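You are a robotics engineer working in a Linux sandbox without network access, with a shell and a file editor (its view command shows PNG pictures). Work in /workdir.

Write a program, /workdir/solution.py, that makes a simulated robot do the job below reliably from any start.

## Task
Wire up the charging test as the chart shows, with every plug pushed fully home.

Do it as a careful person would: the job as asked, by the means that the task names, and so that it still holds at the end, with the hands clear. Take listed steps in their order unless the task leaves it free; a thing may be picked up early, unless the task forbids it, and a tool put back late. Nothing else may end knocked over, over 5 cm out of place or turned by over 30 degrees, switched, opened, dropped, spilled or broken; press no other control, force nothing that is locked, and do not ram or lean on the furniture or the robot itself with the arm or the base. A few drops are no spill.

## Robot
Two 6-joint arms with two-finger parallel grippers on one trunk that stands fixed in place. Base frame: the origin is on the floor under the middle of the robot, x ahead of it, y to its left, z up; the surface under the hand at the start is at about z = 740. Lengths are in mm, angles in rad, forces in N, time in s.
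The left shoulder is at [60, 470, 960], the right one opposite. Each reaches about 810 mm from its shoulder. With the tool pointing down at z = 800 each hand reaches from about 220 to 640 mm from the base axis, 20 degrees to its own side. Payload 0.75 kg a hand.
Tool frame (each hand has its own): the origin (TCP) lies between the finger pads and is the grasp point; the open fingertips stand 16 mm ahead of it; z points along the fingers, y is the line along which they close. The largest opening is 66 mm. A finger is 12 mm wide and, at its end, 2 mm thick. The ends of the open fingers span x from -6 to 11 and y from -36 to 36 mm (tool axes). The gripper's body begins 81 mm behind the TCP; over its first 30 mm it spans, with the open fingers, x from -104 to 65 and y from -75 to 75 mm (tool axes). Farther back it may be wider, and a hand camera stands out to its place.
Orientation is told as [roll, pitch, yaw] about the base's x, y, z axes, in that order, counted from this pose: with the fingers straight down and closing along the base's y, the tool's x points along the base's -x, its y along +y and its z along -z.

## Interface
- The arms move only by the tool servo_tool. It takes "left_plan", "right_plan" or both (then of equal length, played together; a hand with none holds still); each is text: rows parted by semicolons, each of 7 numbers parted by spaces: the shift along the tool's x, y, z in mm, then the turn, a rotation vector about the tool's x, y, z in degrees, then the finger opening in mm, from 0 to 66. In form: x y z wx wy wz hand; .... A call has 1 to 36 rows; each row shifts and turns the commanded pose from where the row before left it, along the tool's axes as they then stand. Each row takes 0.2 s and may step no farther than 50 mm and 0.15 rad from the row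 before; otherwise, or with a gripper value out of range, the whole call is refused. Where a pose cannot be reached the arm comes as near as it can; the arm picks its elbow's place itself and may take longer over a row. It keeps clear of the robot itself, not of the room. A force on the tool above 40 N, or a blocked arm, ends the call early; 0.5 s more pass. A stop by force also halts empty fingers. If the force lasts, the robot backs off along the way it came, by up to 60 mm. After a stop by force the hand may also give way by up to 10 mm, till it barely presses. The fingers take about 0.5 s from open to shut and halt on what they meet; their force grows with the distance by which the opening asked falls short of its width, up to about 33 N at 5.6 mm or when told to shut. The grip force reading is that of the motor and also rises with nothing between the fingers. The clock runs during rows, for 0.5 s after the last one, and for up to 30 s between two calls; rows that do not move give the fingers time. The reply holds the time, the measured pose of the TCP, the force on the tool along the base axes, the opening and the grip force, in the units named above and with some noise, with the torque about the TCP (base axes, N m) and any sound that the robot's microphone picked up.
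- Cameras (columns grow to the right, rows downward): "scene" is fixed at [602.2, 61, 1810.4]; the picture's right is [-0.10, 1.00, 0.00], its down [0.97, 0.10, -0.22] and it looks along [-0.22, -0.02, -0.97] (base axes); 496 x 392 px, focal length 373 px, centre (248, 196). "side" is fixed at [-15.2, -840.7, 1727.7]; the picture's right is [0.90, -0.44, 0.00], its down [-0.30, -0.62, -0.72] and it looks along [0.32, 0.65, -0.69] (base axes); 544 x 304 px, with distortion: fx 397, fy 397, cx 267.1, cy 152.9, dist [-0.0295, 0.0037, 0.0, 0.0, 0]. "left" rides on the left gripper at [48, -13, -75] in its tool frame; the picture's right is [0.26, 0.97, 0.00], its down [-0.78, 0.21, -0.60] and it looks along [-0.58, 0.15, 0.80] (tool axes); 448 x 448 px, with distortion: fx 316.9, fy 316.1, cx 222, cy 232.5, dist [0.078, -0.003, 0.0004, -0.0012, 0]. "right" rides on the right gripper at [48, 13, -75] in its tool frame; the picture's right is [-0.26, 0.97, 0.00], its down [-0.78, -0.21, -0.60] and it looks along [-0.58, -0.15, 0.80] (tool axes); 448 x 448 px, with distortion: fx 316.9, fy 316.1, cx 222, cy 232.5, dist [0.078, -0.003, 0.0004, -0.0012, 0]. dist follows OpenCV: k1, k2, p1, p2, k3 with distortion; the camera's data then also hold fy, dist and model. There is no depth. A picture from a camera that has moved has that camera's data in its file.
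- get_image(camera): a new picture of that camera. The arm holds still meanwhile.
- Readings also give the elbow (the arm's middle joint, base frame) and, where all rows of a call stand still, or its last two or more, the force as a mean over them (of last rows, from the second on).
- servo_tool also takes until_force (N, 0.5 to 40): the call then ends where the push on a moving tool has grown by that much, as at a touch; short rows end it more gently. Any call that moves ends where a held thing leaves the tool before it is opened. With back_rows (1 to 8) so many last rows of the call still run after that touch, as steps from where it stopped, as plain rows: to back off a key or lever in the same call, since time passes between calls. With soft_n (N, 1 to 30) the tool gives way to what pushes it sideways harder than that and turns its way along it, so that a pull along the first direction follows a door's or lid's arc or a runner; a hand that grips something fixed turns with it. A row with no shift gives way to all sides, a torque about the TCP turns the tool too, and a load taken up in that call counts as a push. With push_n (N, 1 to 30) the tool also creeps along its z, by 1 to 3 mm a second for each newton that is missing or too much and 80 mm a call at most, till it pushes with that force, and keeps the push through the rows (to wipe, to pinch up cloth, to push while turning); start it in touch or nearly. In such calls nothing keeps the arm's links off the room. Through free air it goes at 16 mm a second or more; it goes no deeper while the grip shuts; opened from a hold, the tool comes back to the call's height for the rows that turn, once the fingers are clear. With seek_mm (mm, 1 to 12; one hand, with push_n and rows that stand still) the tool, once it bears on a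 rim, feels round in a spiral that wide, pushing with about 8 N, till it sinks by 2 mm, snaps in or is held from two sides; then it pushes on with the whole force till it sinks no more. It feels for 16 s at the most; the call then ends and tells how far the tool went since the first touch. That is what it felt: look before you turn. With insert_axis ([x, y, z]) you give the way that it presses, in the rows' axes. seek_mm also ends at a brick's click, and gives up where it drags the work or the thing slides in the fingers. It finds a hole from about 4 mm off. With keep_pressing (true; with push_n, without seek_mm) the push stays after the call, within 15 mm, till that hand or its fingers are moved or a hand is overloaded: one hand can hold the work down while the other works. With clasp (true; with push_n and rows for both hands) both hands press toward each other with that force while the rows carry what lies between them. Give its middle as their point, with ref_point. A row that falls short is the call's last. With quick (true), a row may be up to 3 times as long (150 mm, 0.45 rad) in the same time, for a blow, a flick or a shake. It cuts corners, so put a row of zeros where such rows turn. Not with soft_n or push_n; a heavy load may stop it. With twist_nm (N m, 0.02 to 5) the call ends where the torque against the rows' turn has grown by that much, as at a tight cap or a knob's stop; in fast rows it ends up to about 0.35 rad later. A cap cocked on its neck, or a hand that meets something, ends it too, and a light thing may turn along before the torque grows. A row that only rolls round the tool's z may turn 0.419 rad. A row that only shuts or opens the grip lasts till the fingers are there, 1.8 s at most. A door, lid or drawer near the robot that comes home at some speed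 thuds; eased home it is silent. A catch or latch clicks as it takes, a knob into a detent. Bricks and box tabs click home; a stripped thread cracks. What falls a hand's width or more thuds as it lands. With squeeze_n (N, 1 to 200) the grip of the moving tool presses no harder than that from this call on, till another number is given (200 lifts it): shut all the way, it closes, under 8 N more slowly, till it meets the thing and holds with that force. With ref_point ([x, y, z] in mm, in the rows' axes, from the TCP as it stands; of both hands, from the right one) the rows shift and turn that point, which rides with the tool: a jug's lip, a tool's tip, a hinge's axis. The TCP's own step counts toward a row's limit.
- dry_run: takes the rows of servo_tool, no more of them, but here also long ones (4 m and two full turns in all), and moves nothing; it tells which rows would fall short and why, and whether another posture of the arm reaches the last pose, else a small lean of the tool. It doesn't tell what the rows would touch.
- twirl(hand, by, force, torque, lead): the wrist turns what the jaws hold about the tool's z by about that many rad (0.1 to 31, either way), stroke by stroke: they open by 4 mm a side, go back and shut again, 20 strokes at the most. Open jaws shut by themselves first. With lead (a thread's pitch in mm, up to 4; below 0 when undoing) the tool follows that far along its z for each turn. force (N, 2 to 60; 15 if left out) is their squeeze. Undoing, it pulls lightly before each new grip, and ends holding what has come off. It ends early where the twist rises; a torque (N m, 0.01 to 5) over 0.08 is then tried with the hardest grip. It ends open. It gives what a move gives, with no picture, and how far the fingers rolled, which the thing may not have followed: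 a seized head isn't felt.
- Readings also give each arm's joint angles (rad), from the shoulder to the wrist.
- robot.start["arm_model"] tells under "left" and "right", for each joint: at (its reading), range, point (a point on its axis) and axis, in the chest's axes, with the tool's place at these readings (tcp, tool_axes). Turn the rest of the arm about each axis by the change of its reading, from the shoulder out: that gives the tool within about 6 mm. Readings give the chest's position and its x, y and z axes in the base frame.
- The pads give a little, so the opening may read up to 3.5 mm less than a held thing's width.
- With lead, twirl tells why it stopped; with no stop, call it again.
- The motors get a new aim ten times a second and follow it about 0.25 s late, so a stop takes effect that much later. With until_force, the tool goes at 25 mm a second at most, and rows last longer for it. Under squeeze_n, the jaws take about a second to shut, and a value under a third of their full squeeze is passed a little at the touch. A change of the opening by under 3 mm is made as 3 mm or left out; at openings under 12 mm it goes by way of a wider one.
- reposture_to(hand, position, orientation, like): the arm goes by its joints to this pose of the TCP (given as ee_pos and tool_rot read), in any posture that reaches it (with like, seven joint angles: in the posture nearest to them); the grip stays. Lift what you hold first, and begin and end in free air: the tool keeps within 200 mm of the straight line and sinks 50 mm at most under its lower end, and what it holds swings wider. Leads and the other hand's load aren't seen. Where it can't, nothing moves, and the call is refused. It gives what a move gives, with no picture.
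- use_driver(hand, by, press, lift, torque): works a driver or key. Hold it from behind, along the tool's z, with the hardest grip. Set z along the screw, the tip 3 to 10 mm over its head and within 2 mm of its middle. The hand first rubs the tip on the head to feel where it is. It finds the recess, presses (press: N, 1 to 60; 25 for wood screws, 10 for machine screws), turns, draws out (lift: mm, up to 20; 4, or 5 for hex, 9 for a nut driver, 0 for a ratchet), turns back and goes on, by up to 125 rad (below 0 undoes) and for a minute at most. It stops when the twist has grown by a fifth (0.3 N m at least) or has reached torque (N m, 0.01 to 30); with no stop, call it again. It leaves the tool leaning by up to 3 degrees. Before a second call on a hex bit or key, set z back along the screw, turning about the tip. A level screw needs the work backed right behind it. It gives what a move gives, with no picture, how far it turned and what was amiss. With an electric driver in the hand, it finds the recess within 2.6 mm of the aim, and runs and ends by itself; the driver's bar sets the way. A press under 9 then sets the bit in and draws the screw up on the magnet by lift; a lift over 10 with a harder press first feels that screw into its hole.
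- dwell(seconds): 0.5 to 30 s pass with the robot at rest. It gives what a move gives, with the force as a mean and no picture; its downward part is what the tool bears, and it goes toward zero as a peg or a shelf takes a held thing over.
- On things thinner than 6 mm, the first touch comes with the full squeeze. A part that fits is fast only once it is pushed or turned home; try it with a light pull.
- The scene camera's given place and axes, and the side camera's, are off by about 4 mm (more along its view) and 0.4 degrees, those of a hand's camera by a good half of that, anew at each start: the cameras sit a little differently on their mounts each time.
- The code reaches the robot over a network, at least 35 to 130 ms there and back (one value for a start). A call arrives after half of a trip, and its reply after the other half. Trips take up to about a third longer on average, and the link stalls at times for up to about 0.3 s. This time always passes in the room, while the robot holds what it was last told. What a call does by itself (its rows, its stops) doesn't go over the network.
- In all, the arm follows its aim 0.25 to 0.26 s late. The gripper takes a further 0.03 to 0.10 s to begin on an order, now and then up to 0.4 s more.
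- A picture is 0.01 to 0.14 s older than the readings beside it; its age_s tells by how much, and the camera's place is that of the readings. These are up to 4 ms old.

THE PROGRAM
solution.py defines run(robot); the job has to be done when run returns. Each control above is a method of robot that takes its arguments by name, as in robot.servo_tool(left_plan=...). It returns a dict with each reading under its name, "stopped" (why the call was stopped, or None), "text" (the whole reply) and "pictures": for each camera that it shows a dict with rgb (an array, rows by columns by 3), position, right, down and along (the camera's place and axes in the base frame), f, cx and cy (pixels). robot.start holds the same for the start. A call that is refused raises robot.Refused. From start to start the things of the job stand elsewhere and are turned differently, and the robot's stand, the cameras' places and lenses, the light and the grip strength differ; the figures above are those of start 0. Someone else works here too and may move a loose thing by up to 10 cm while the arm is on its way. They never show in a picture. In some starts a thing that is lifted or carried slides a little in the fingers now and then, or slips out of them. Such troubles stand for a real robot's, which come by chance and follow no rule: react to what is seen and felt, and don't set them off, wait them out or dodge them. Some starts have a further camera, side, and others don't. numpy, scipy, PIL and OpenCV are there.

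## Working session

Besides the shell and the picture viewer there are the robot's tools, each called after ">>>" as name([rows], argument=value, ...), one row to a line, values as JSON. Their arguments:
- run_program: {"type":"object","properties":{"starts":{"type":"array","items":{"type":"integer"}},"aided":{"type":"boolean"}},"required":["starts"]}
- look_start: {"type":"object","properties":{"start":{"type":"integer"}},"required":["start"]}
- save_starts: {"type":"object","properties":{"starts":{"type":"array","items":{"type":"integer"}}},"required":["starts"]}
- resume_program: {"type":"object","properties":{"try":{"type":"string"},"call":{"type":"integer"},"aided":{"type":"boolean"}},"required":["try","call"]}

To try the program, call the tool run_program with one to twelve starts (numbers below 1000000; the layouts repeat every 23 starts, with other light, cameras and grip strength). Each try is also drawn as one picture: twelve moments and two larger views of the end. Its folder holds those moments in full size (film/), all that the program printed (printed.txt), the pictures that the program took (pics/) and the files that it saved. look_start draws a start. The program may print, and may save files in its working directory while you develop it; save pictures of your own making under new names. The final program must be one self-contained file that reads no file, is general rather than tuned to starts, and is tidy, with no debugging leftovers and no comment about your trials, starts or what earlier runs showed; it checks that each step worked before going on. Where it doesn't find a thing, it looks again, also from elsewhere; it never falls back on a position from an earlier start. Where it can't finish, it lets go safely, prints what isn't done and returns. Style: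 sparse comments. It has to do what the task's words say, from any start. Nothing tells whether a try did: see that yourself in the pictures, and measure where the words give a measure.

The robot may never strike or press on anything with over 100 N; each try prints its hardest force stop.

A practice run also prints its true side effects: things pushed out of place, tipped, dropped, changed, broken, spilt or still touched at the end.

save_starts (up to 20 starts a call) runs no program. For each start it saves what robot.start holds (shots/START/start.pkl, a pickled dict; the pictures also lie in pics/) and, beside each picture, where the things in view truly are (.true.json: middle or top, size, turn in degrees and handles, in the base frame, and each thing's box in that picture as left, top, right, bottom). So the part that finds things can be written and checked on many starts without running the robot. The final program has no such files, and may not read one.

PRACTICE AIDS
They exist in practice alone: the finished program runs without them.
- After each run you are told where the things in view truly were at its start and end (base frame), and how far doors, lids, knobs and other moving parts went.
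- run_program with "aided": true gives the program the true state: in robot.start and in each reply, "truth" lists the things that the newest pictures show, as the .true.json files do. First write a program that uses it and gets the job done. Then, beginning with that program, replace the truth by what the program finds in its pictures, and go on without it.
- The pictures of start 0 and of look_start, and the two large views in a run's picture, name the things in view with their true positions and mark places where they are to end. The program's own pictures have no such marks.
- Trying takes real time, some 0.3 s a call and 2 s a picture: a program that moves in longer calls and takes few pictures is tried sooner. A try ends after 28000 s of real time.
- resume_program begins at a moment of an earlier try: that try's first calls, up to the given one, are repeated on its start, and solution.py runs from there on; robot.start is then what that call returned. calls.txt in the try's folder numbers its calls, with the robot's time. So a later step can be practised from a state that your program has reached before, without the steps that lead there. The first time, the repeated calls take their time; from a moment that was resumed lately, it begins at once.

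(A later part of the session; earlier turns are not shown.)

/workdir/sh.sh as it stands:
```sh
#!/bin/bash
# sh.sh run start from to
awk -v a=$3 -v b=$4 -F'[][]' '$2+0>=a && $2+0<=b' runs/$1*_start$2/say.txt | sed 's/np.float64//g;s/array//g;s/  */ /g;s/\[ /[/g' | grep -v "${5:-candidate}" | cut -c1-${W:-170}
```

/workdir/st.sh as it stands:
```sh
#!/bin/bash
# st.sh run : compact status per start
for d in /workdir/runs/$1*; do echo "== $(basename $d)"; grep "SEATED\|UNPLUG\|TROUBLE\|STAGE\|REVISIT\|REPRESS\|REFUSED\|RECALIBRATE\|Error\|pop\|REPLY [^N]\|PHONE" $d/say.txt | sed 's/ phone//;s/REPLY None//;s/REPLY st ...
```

View /workdir/v/a.jpg

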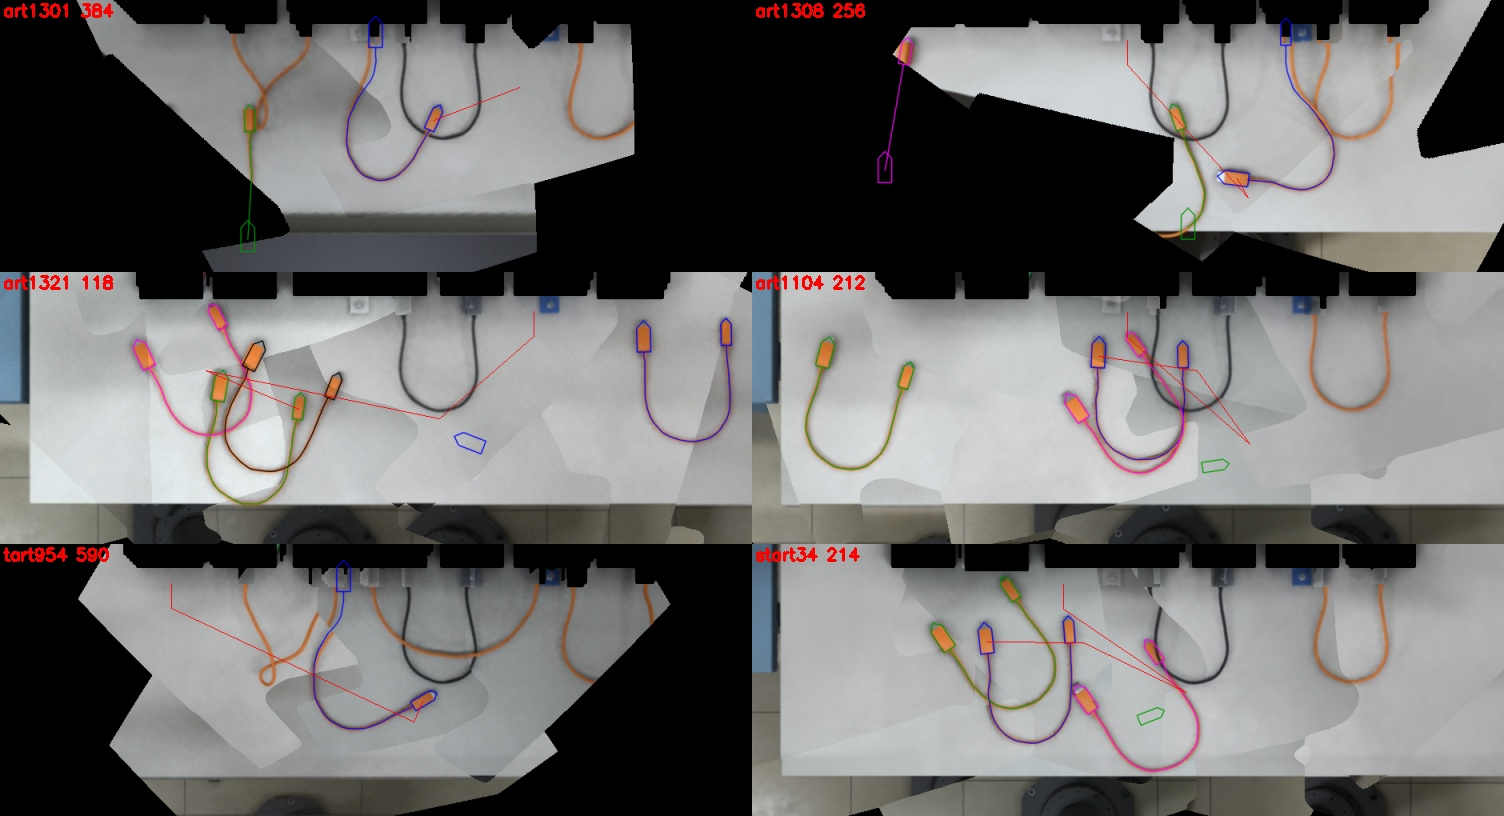

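>>> run_program(starts=[1324,1319,1313,1322,1305,1314,1316,1302])

```text
start 1324: the program ran to its end; ended at 718 s after 494 calls; force stops 0; side effects: none; picture: runs/037_start1324/film.png
truly, at the start (base frame, mm): charging lead middle [306.0, 300.0, 742.0]; wide plug middle [398.0, 346.0, 744.0], turned -94.0 degrees; narrow plug middle [391.0, 242.0, 744.0], turned -94.0 degrees; charging lead middle [228.0, 157.0, 742.0]; wide plug middle [316.0, 211.0, 744.0], turned -89.0 degrees; narrow plug middle [318.0, 107.0, 744.0], turned -89.0 degrees; charging lead middle [273.0, -55.0, 742.0]; wide plug middle [370.0, -19.0, 744.0], turned -101.0 degrees; narrow plug middle [351.0, -122.0, 744.0], turned -101.0 degrees; charging lead middle [256.0, -455.0, 742.0]; wide plug middle [309.0, -366.0, 744.0], turned -62.0 degrees; narrow plug middle [359.0, -458.0, 744.0], turned -62.0 degrees; power lead middle [269.0, -207.0, 742.0]; round plug middle [368.0, -177.0, 745.0], turned -103.0 degrees; round plug middle [345.0, -278.0, 745.0], turned -103.0 degrees; cased phone middle [511.0, 113.0, 776.0], turned -90.0 degrees
truly, at the end (base frame, mm): charging lead middle [355.0, 90.0, 760.0]; wide plug middle [426.0, 30.0, 776.0], turned -91.0 degrees; narrow plug middle [427.0, 113.0, 776.0], turned -90.0 degrees; charging lead middle [360.0, 99.0, 768.0]; wide plug middle [427.0, -10.0, 776.0], turned -90.0 degrees; narrow plug middle [427.0, 205.0, 776.0], turned -90.0 degrees; charging lead middle [352.0, -149.0, 765.0]; wide plug middle [426.0, -50.0, 776.0], turned -90.0 degrees; narrow plug middle [427.0, -248.0, 776.0], turned -90.0 degrees; charging lead middle [339.0, -331.0, 758.0]; wide plug middle [426.0, -288.0,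 775.0], turned -89.0 degrees; narrow plug middle [427.0, -368.0, 776.0], turned -90.0 degrees; power lead middle [339.0, -131.0, 757.0]; round plug middle [426.0, -90.0, 776.0], turned -88.0 degrees; round plug middle [427.0, -170.0, 776.0], turned -90.0 degrees; speaker cover middle [418.0, 550.0, 754.0], turned -90.0 degrees
HUB IN: snapped home
SUPPLY OUT: snapped home
YELLOW phone: snapped home
METER OUT: snapped home
HUB 1: snapped home
GREEN phone: snapped home
HUB 3: snapped home
METER IN: snapped home
HUB 2: snapped home
RED phone: snapped home

start 1319: the program ran to its end; ended at 706 s after 481 calls; force stops 0; side effects: none; picture: runs/037_start1319/film.png
truly, at the start (base frame, mm): charging lead middle [247.0, 330.0, 742.0]; wide plug middle [339.0, 377.0, 744.0], turned -93.0 degrees; narrow plug middle [333.0, 273.0, 744.0], turned -93.0 degrees; charging lead middle [384.0, 407.0, 742.0]; wide plug middle [469.0, 384.0, 744.0], turned -125.0 degrees; narrow plug middle [409.0, 299.0, 744.0], turned -125.0 degrees; charging lead middle [240.0, 63.0, 742.0]; wide plug middle [285.0, 156.0, 744.0], turned -57.0 degrees; narrow plug middle [342.0, 69.0, 744.0], turned -57.0 degrees; charging lead middle [361.0, -287.0, 742.0]; wide plug middle [453.0, -240.0, 744.0], turned -94.0 degrees; narrow plug middle [446.0, -344.0, 744.0], turned -94.0 degrees; power lead middle [285.0, -78.0, 742.0]; round plug middle [373.0, -23.0, 745.0], turned -88.0 degrees; round plug middle [376.0, -127.0, 745.0], turned -88.0 degrees; cased phone middle [532.0, -218.0, 776.0], turned -90.0 degrees
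truly, at the end (base frame, mm): charging lead middle [406.0, 204.0, 759.0]; wide plug middle [476.0, 181.0, 776.0], turned -91.0 degrees; narrow plug middle [476.0, 264.0, 776.0], turned -90.0 degrees; charging lead middle [403.0, 8.0, 768.0]; wide plug middle [476.0, 100.0, 776.0], turned -89.0 degrees; narrow plug middle [477.0, -98.0, 776.0], turned -90.0 degrees; charging lead middle [413.0, 247.0, 762.0]; wide plug middle [476.0, 141.0, 776.0], turned -92.0 degrees; narrow plug middle [477.0, 356.0, 776.0], turned -90.0 degrees; charging lead middle [390.0, -178.0, 758.0]; wide plug middle [477.0, -138.0, 776.0], turned -90.0 degrees; narrow plug middle [477.0, -218.0, 776.0], turned -90.0 degrees; power lead middle [389.0, 20.0, 758.0]; round plug middle [477.0, 60.0, 776.0], turned -90.0 degrees; round plug middle [477.0, -20.0, 776.0], turned -90.0 degrees; blue return box left inner wall middle [373.0, -603.0, 741.0], turned to 0.0 degrees (shut 90.0, open 0.0)
truly, parts that move: blue return box left inner wall turns from 90 (shut) to 0 (open) degrees: 0 at the start, 0 to 0 on the way, 0 at the end
HUB IN: snapped home
SUPPLY OUT: snapped home
METER OUT: snapped home
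YELLOW phone: snapped home
HUB 3: snapped home
METER IN: snapped home
GREEN phone: snapped home
HUB 1: snapped home
RED phone: snapped home
HUB 2: snapped home

start 1313: the program ran to its end; ended at 764 s after 510 calls; force stops 0; side effects: none; picture: runs/037_start1313/film.png
truly, at the start (base frame, mm): charging lead middle [308.0, 303.0, 743.0]; wide plug middle [409.0, 324.0, 744.0], turned -109.0 degrees; narrow plug middle [375.0, 225.0, 745.0], turned -109.0 degrees; charging lead middle [371.0, 202.0, 742.0]; wide plug middle [466.0, 242.0, 744.0], turned -98.0 degrees; narrow plug middle [452.0, 139.0, 744.0], turned -98.0 degrees; charging lead middle [326.0, 53.0, 742.0]; wide plug middle [429.0, 55.0, 744.0], turned -119.0 degrees; narrow plug middle [378.0, -36.0, 744.0], turned -119.0 degrees; charging lead middle [295.0, -452.0, 742.0]; wide plug middle [352.0, -366.0, 744.0], turned -64.0 degrees; narrow plug middle [398.0, -460.0, 744.0], turned -64.0 degrees; power lead middle [299.0, -252.0, 742.0]; round plug middle [350.0, -162.0, 745.0], turned -59.0 degrees; round plug middle [403.0, -252.0, 745.0], turned -59.0 degrees; cased phone middle [561.0, 113.0, 776.0], turned -90.0 degrees
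truly, at the end (base frame, mm): charging lead middle [411.0, 97.0, 764.0]; wide plug middle [476.0, -10.0, 776.0], turned -90.0 degrees; narrow plug middle [477.0, 205.0, 776.0], turned -90.0 degrees; charging lead middle [407.0, 89.0, 759.0]; wide plug middle [476.0, 30.0, 776.0], turned -90.0 degrees; narrow plug middle [477.0, 113.0, 776.0], turned -89.0 degrees; charging lead middle [401.0, -151.0, 766.0]; wide plug middle [476.0, -51.0, 776.0], turned -89.0 degrees; narrow plug middle [477.0, -248.0, 776.0], turned -90.0 degrees; charging lead middle [390.0, -329.0, 759.0]; wide plug middle [477.0, -288.0, 776.0], turned -90.0 degrees; narrow plug middle [477.0, -368.0, 776.0], turned -90.0 degrees; power lead middle [389.0, -130.0, 757.0]; round plug middle [477.0, -90.0, 776.0], turned -90.0 degrees; round plug middle [477.0, -170.0, 776.0], turned -89.0 degrees; speaker cover middle [468.0, 550.0, 754.0], turned -90.0 degrees
HUB IN: snapped home
SUPPLY OUT: snapped home
METER IN: snapped home
HUB 3: snapped home
YELLOW phone: snapped home
METER OUT: snapped home
HUB 1: snapped home
GREEN phone: snapped home
RED phone: snapped home
HUB 2: snapped home

start 1322: the program ran to its end; ended at 839 s after 574 calls; force stops 0; side effects: none; picture: runs/037_start1322/film.png
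truly, at the start (base frame, mm): charging lead middle [358.0, 90.0, 742.0]; wide plug middle [401.0, 183.0, 744.0], turned -55.0 degrees; narrow plug middle [460.0, 98.0, 744.0], turned -55.0 degrees; charging lead middle [315.0, 70.0, 743.0]; wide plug middle [399.0, 127.0, 744.0], turned -84.0 degrees; narrow plug middle [409.0, 24.0, 744.0], turned -84.0 degrees; charging lead middle [280.0, -89.0, 742.0]; wide plug middle [323.0, 4.0, 744.0], turned -56.0 degrees; narrow plug middle [382.0, -82.0, 744.0], turned -56.0 degrees; charging lead middle [260.0, -344.0, 742.0]; wide plug middle [362.0, -331.0, 744.0], turned -113.0 degrees; narrow plug middle [321.0, -426.0, 744.0], turned -113.0 degrees; power lead middle [319.0, -211.0, 742.0]; round plug middle [419.0, -183.0, 745.0], turned -105.0 degrees; round plug middle [393.0, -284.0, 745.0], turned -105.0 degrees; cased phone middle [561.0, 113.0, 776.0], turned -90.0 degrees
truly, at the end (base frame, mm): charging lead middle [416.0, 104.0, 756.0]; wide plug middle [476.0, -10.0, 776.0], turned -90.0 degrees; narrow plug middle [477.0, 205.0, 776.0], turned -91.0 degrees; charging lead middle [399.0, 53.0, 799.0]; wide plug middle [476.0, 30.0, 776.0], turned -90.0 degrees; narrow plug middle [477.0, 112.0, 776.0], turned -88.0 degrees; charging lead middle [402.0, -149.0, 764.0]; wide plug middle [476.0, -50.0, 776.0], turned -89.0 degrees; narrow plug middle [477.0, -248.0, 776.0], turned -90.0 degrees; charging lead middle [390.0, -328.0, 759.0]; wide plug middle [476.0, -288.0, 777.0], turned -90.0 degrees; narrow plug middle [477.0, -368.0, 776.0], turned -90.0 degrees; power lead middle [389.0, -131.0, 757.0]; round plug middle [477.0, -90.0, 776.0], turned -90.0 degrees; round plug middle [477.0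, -170.0, 776.0], turned -89.0 degrees; speaker cover middle [468.0, 550.0, 754.0], turned -90.0 degrees
HUB IN: snapped home
SUPPLY OUT: snapped home
METER OUT: snapped home
YELLOW phone: snapped home
HUB 3: snapped home
METER IN: snapped home
HUB 1: snapped home
GREEN phone: snapped home
HUB 2: snapped home
HUB 1: snapped home
RED phone: snapped home

start 1305: the program ran to its end; ended at 699 s after 509 calls; force stops 0; side effects: none; picture: runs/037_start1305/film.png
truly, at the start (base frame, mm): charging lead middle [387.0, 312.0, 742.0]; wide plug middle [482.0, 352.0, 744.0], turned -98.0 degrees; narrow plug middle [469.0, 249.0, 744.0], turned -97.0 degrees; charging lead middle [377.0, 134.0, 742.0]; wide plug middle [466.0, 187.0, 744.0], turned -90.0 degrees; narrow plug middle [466.0, 83.0, 744.0], turned -90.0 degrees; charging lead middle [259.0, -33.0, 743.0]; wide plug middle [353.0, 11.0, 744.0], turned -95.0 degrees; narrow plug middle [341.0, -96.0, 745.0], turned -97.0 degrees; charging lead middle [255.0, -294.0, 742.0]; wide plug middle [342.0, -239.0, 744.0], turned -89.0 degrees; narrow plug middle [344.0, -343.0, 744.0], turned -89.0 degrees; power lead middle [320.0, -100.0, 742.0]; round plug middle [417.0, -62.0, 745.0], turned -99.0 degrees; round plug middle [401.0, -165.0, 745.0], turned -99.0 degrees; cased phone middle [561.0, 113.0, 776.0], turned -90.0 degrees
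truly, at the end (base frame, mm): charging lead middle [411.0, 97.0, 765.0]; wide plug middle [476.0, -10.0, 776.0], turned -91.0 degrees; narrow plug middle [477.0, 205.0, 776.0], turned -90.0 degrees; charging lead middle [408.0, 92.0, 759.0]; wide plug middle [476.0, 30.0, 776.0], turned -90.0 degrees; narrow plug middle [476.0, 113.0, 776.0], turned -90.0 degrees; charging lead middle [402.0, -149.0, 764.0]; wide plug middle [476.0, -50.0, 776.0], turned -89.0 degrees; narrow plug middle [477.0, -248.0, 776.0], turned -90.0 degrees; charging lead middle [390.0, -328.0, 758.0]; wide plug middle [476.0, -288.0, 776.0], turned -90.0 degrees; narrow plug middle [477.0, -368.0, 776.0], turned -90.0 degrees; power lead middle [390.0, -130.0, 757.0]; round plug middle [477.0, -90.0, 776.0], turned -89.0 degrees; round plug middle [477.0, -170.0, 776.0], turned -89.0 degrees; cased phone middle [561.0, -368.0, 776.0], turned -90.0 degrees
METER OUT: snapped home
YELLOW phone: snapped home
HUB IN: snapped home
SUPPLY OUT: snapped home
HUB 3: snapped home
METER IN: snapped home
HUB 1: snapped home
GREEN phone: snapped home
RED phone: snapped home
HUB 2: snapped home

start 1314: the program ran to its end; ended at 728 s after 487 calls; force stops 0; side effects: none; picture: runs/037_start1314/film.png
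truly, at the start (base frame, mm): charging lead middle [246.0, 236.0, 742.0]; wide plug middle [347.0, 255.0, 744.0], turned -111.0 degrees; narrow plug middle [311.0, 157.0, 744.0], turned -111.0 degrees; charging lead middle [334.0, -14.0, 742.0]; wide plug middle [375.0, 76.0, 744.0], turned -61.0 degrees; narrow plug middle [442.0, -11.0, 744.0], turned -58.0 degrees; charging lead middle [334.0, -8.0, 744.0]; wide plug middle [433.0, 34.0, 744.0], turned -97.0 degrees; narrow plug middle [411.0, -71.0, 744.0], turned -93.0 degrees; charging lead middle [315.0, -340.0, 742.0]; wide plug middle [407.0, -294.0, 744.0], turned -95.0 degrees; narrow plug middle [399.0, -398.0, 744.0], turned -95.0 degrees; power lead middle [265.0, -169.0, 742.0]; round plug middle [364.0, -138.0, 745.0], turned -102.0 degrees; round plug middle [342.0, -239.0, 745.0], turned -102.0 degrees; cased phone middle [561.0, -318.0, 776.0], turned -90.0 degrees
truly, at the end (base frame, mm): charging lead middle [410.0, 151.0, 766.0]; wide plug middle [476.0, 41.0, 776.0], turned -91.0 degrees; narrow plug middle [477.0, 255.0, 776.0], turned -90.0 degrees; charging lead middle [403.0, 133.0, 758.0]; wide plug middle [476.0, 80.0, 776.0], turned -91.0 degrees; narrow plug middle [477.0, 163.0, 776.0], turned -89.0 degrees; charging lead middle [401.0, -98.0, 766.0]; wide plug middle [476.0, 0.0, 776.0], turned -89.0 degrees; narrow plug middle [477.0, -198.0, 776.0], turned -91.0 degrees; charging lead middle [390.0, -278.0, 758.0]; wide plug middle [476.0, -238.0, 776.0], turned -90.0 degrees; narrow plug middle [477.0, -318.0, 776.0], turned -90.0 degrees; power lead middle [389.0, -80.0, 757.0]; round plug middle [477.0, -40.0, 776.0], turned -89.0 degrees; round plug middle [477.0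, -120.0, 776.0], turned -90.0 degrees; cased phone middle [561.0, -318.0, 776.0], turned -90.0 degrees
HUB IN: snapped home
SUPPLY OUT: snapped home
METER OUT: snapped home
YELLOW phone: snapped home
HUB 3: snapped home
METER IN: snapped home
HUB 1: snapped home
GREEN phone: snapped home
HUB 2: snapped home
RED phone: snapped home

start 1316: the program ran to its end; ended at 741 s after 488 calls; force stops 0; side effects: none; picture: runs/037_start1316/film.png
truly, at the start (base frame, mm): charging lead middle [377.0, 403.0, 742.0]; wide plug middle [479.0, 414.0, 744.0], turned -115.0 degrees; narrow plug middle [436.0, 320.0, 744.0], turned -115.0 degrees; charging lead middle [342.0, 177.0, 742.0]; wide plug middle [421.0, 244.0, 744.0], turned -80.0 degrees; narrow plug middle [439.0, 142.0, 744.0], turned -80.0 degrees; charging lead middle [322.0, 142.0, 743.0]; wide plug middle [418.0, 182.0, 744.0], turned -100.0 degrees; narrow plug middle [401.0, 77.0, 744.0], turned -96.0 degrees; charging lead middle [277.0, -171.0, 743.0]; wide plug middle [372.0, -129.0, 744.0], turned -96.0 degrees; narrow plug middle [360.0, -232.0, 744.0], turned -97.0 degrees; power lead middle [320.0, -109.0, 742.0]; round plug middle [414.0, -66.0, 745.0], turned -96.0 degrees; round plug middle [403.0, -170.0, 745.0], turned -96.0 degrees; cased phone middle [561.0, -268.0, 776.0], turned -90.0 degrees
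truly, at the end (base frame, mm): charging lead middle [416.0, 203.0, 758.0]; wide plug middle [476.0, 90.0, 776.0], turned -91.0 degrees; narrow plug middle [477.0, 305.0, 776.0], turned -90.0 degrees; charging lead middle [406.0, 192.0, 760.0]; wide plug middle [476.0, 131.0, 776.0], turned -91.0 degrees; narrow plug middle [477.0, 213.0, 776.0], turned -90.0 degrees; charging lead middle [401.0, -49.0, 766.0]; wide plug middle [476.0, 50.0, 776.0], turned -89.0 degrees; narrow plug middle [477.0, -148.0, 776.0], turned -90.0 degrees; charging lead middle [390.0, -229.0, 758.0]; wide plug middle [476.0, -188.0, 776.0], turned -90.0 degrees; narrow plug middle [477.0, -268.0, 776.0], turned -90.0 degrees; power lead middle [389.0, -31.0, 758.0]; round plug middle [477.0, 10.0, 776.0], turned -89.0 degrees; round plug middle [477.0, -70.0, 776.0], turned -89.0 degrees; cased phone middle [561.0, 305.0, 776.0], turned -90.0 degrees
truly, parts that move: blue return box left inner wall turns from 90 (shut) to 0 (open) degrees: 0 at the start, 0 to 0 on the way, 0 at the end
METER OUT: snapped home
YELLOW phone: snapped home
HUB IN: snapped home
SUPPLY OUT: snapped home
HUB 3: snapped home
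METER IN: snapped home
HUB 1: snapped home
GREEN phone: snapped home
HUB 2: snapped home
RED phone: snapped home

start 1302: the program ran to its end; ended at 748 s after 497 calls; force stops 0; side effects: none; picture: runs/037_start1302/film.png
truly, at the start (base frame, mm): charging lead middle [273.0, 286.0, 743.0]; wide plug middle [370.0, 323.0, 744.0], turned -100.0 degrees; narrow plug middle [351.0, 220.0, 744.0], turned -100.0 degrees; charging lead middle [321.0, 217.0, 742.0]; wide plug middle [422.0, 237.0, 744.0], turned -109.0 degrees; narrow plug middle [388.0, 139.0, 744.0], turned -109.0 degrees; charging lead middle [312.0, 3.0, 742.0]; wide plug middle [390.0, 62.0, 744.0], turned -78.0 degrees; narrow plug middle [412.0, -39.0, 744.0], turned -78.0 degrees; charging lead middle [309.0, -233.0, 742.0]; wide plug middle [402.0, -191.0, 744.0], turned -96.0 degrees; narrow plug middle [393.0, -291.0, 744.0], turned -95.0 degrees; power lead middle [277.0, -119.0, 742.0]; round plug middle [342.0, -51.0, 745.0], turned -75.0 degrees; round plug middle [378.0, -121.0, 745.0], turned -64.0 degrees; cased phone middle [561.0, 305.0, 776.0], turned -90.0 degrees
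truly, at the end (base frame, mm): charging lead middle [412.0, 197.0, 763.0]; wide plug middle [476.0, 91.0, 776.0], turned -91.0 degrees; narrow plug middle [477.0, 305.0, 776.0], turned -90.0 degrees; charging lead middle [404.0, 183.0, 759.0]; wide plug middle [476.0, 130.0, 776.0], turned -91.0 degrees; narrow plug middle [477.0, 213.0, 776.0], turned -90.0 degrees; charging lead middle [401.0, -44.0, 765.0]; wide plug middle [476.0, 50.0, 776.0], turned -89.0 degrees; narrow plug middle [477.0, -148.0, 776.0], turned -90.0 degrees; charging lead middle [390.0, -228.0, 758.0]; wide plug middle [476.0, -188.0, 776.0], turned -90.0 degrees; narrow plug middle [477.0, -268.0, 776.0], turned -90.0 degrees; power lead middle [389.0, -32.0, 758.0]; round plug middle [477.0, 10.0, 776.0], turned -91.0 degrees; round plug middle [477.0, -70.0, 776.0], turned -89.0 degrees; blue return box left inner wall middle [373.0, -653.0, 741.0], turned to 0.0 degrees (shut 90.0, open 0.0)
truly, parts that move: blue return box left inner wall turns from 90 (shut) to 0 (open) degrees: 0 at the start, 0 to 0 on the way, 0 at the end
METER OUT: snapped home
YELLOW phone: snapped home
SUPPLY OUT: snapped home
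HUB IN: snapped home
HUB 3: snapped home
METER IN: snapped home
HUB 1: snapped home
GREEN phone: snapped home
RED phone: snapped home
HUB 2: snapped home
```

```bash
cd /workdir; ./st.sh 037; W=160 ./sh.sh 037 1322 440 575 "candidate\|absorb\|touch\|lined\|hand \|option" | head -70
```

```text
== 037_start1302
[13] PHONE 3 [67] +METER OUT [107] +YELLOW [162] +SUPPLY OUT [198] +HUB IN [255] +HUB 3 [298] +METER IN [351] +HUB 1 [389] +GREEN [443] +RED [447] REVISIT RED [480] +HUB 2 
taps 10
== 037_start1305
[66] +METER OUT [101] +YELLOW [158] +HUB IN [194] +SUPPLY OUT [256] +HUB 3 [302] +METER IN [356] +HUB 1 [396] +GREEN [453] +RED [491] +HUB 2 
taps 11
== 037_start1313
[67] +HUB IN [68] REFUSED 2 [109] +SUPPLY OUT [174] +METER IN [217] +HUB 3 [272] +YELLOW [309] +METER OUT [363] +HUB 1 [401] +GREEN [456] +RED [491] +HUB 2 
taps 11
== 037_start1314
[65] +HUB IN [103] +SUPPLY OUT [158] +METER OUT [192] +YELLOW [248] +HUB 3 [282] +METER IN [337] +HUB 1 [376] +GREEN [431] +HUB 2 [469] +RED 
taps 10
== 037_start1316
[62] +METER OUT [96] +YELLOW [149] +HUB IN [190] +SUPPLY OUT [243] +HUB 3 [281] +METER IN [334] +HUB 1 [372] +GREEN [436] +HUB 2 [470] +RED 
taps 11
== 037_start1319
[13] PHONE 3 [66] +HUB IN [106] +SUPPLY OUT [159] PHONE 3 [159] +METER OUT [200] +YELLOW [253] +HUB 3 [288] +METER IN [338] +GREEN [375] +HUB 1 [429] +RED [463] +HUB 2 
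taps 10
== 037_start1322
[66] +HUB IN [104] +SUPPLY OUT [158] +METER OUT [198] +YELLOW [254] +HUB 3 [286] +METER IN [362] +HUB 1 [400] +GREEN [457] +HUB 2 [462] REVISIT HUB 1 [465] REPRESS HUB 1 0 [477] STOP [480] STAGE [558] +RED 
taps 13
== 037_start1324
[65] +HUB IN [100] +SUPPLY OUT [154] +YELLOW [190] +METER OUT [244] +HUB 1 [298] +GREEN [354] +HUB 3 [388] +METER IN [439] +HUB 2 [478] +RED 
taps 11
[450] tap aim [0. 0.52 0.4 ]
[451] press 10 [1.99 -1.15 1.54] [-16.7 10.8 1. ]
[452] press 15 [6.28 -0.48 0.81] [-22.3 11.4 0.7]
[453] REPLY None ['heard: snap']
[453] press 19 [10.44 -0.28 0.95] [-19.9 3.9 -0.5]
[457] gap HUB 2 1.00 1.00 out -1.0 skew 3 [-0.53 0.41]
[457] SEATED HUB 2
[462] gap HUB 1 0.86 0.83 out 2.2 skew 8 [-0.06 0.12]
[462] REVISIT HUB 1
[465] gap HUB 1 1.00 1.00 out 1.2 skew 8 [0.75 0.26]
[465] REPRESS HUB 1 0
[471] at miss 2.5 share 0.83 [-1.05 0.25 -0.07 0.04 0.36 6.8 ] [-0.32 1.58 -1.87 0.11 0.12 -0.03] [2.1 -2.5 1.5]
[472] width 16.0 17.0
[474] press 10 [7.11 -0.39 0.19] [-13.4 6.8 0.2]
[475] press 15 [9.4 -0.44 0.32] [-17.5 5.5 -1. ]
[476] press 19 [9.62 -0.65 0.19] [-26.2 8.3 0.9]
[477] REPLY stopped in row 3 (left hand): the arm was blocked; the commanded pose is now the measured one ['stopped in row 3 (left hand): the arm was blocked; t
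[477] press 23 [9.35 -0.18 0.22] [-0.8 1.9 1.7]
[480] gap HUB 1 1.00 1.00 out -1.1 skew 2 [-0.31 0.48]
[480] gap HUB 2 0.87 0.81 out 0.0 skew 1 [-0.52 0.09]
[480] gap HUB 3 0.92 0.80 out 0.3 skew 1 [0.56 0.09]
[480] gap HUB IN 1.00 0.87 out -0.2 skew 0 [-0.13 0.14]
[480] lead ('HUB 2', 0, 1.0) (([-157., -101.]), -69, (0.9)) cost -28 margin 103
[480] STAGE RED phone [-120. 0. 3.95] -0.6 cost 12.5 None [([-157.24, -101.03, 150. ]), ([-120., 0., 150.])]
[480] pick right narrow [-157.24 -101.03 3.95] -69 (40, 0, 0, 5.5, 6) mess 0.0 cost 5.4 out [0. 0. 0.] [1.21 0.78 1.14 -0.51 1.74 2.44]
[491] width 1.4 4.0
[517] gap GREEN phone 0.93 0.98 out 0.0 skew 1 [0.79 -0.02]
[517] gap HUB 1 0.66 0.84 out 0.2 skew 0 [-0.13 0.1 ]
[517] gap HUB 2 0.90 0.81 out 0.2 skew 0 [-0.47 0.08]
[517] gap HUB 3 0.93 0.79 out 0.5 skew 0 [0.47 0.09]
[517] gap HUB IN 1.00 0.87 out -0.3 skew 0 [-0.12 0.12]
[517] gap METER IN 0.77 0.87 out 0.8 skew 3 [1.12 -0.04]
[517] gap METER OUT 0.78 0.93 out 0.8 skew 0 [0.44 0.04]
[517] gap SUPPLY OUT 0.99 0.82 out -0.2 skew 0 [0.07 0.06]
[517] gap YELLOW phone 0.96 0.73 out -0.3 skew 0 [-0.08 0.04]
[517] lead ('HUB 2', 0, 1.0) (([-121., 0.]), -31, (0.91)) cost -50 margin 125
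[517] ===== RED phone [-19.52 255.25 35.8 ] -0.0 cost 1.2 None [([-148.45, 6.24, 150. ]), ([-50.52, 255.25, 100.96])]
[517] pick left narrow [-121.07 0.35 3.82] -31 (40, 0, -2, 7, 0) mess 0.0 cost 1.2 out [-27.37 5.89 2. ] [1.19 0.57 1.55 -0.77 0.62 1.21]
[519] above 1.00 True [1.62 -0.51 -0.36 -0.04 0.32 0.02]
[524] at miss 1.5 share 0.96 [0.23 -0.06 0.15 -0.26 -0.31 -1.03] [0.23 -1.19 0.8 0.21 -0.33 -0.7 ] [0. 0.3 5.1]
[525] width 11.8 13.0
[541] tap aim [0. 0.55 0.4 ]
[542] press 10 [1.8 -2.17 0.87] [-14.9 2.8 2.2]
[543] press 15 [2.01 -2.45 0.76] [-22.9 5.7 2.7]
[544] press 19 [2.12 -2.65 0.67] [-30.5 7. 7.7]
[551] tap aim [0.82 1.11 -0.07]
[552] press 10 [2.45 -1.25 -0.08] [-15.2 3.4 4.4]
[553] press 15 [4.61 -0.56 0.36] [-17.1 3.8 1.9]
[554] REPLY None ['heard: snap']
[554] press 19 [8.29 -0.47 2. ] [-19.1 0.5 1.6]
[558] gap RED phone 1.00 1.00 out -1.2 skew 1 [-0.43 0.16]
[558] SEATED RED phone
[573] gap GREEN phone 0.91 0.96 out 0.2 skew 1 [0.83 -0.02]
[573] gap HUB 1 0.83 0.83 out 0.2 skew 0 [-0.25 0.09]
[573] gap HUB 2 0.90 0.80 out 0.2 skew 0 [-0.58 0.08]
[573] gap HUB 3 0.93 0.81 out 0.3 skew 0 [0.42 0.09]
[573] gap HUB IN 1.00 0.87 out -0.2 skew 0 [-0.09 0.15]
[573] gap METER IN 0.77 0.87 out 0.8 skew 3 [1.15 -0.04]
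[573] gap METER OUT 0.74 0.93 out 0.7 skew 1 [0.34 0.05]
[573] gap RED phone 1.00 0.97 out -0.7 skew 0 [-0.5 0.06]
[573] gap SUPPLY OUT 0.99 0.80 out -0.3 skew 0 [0. 0.03]
[573] gap YELLOW phone 0.95 0.76 out -0.5 skew 0 [-0.13 0.04]
```

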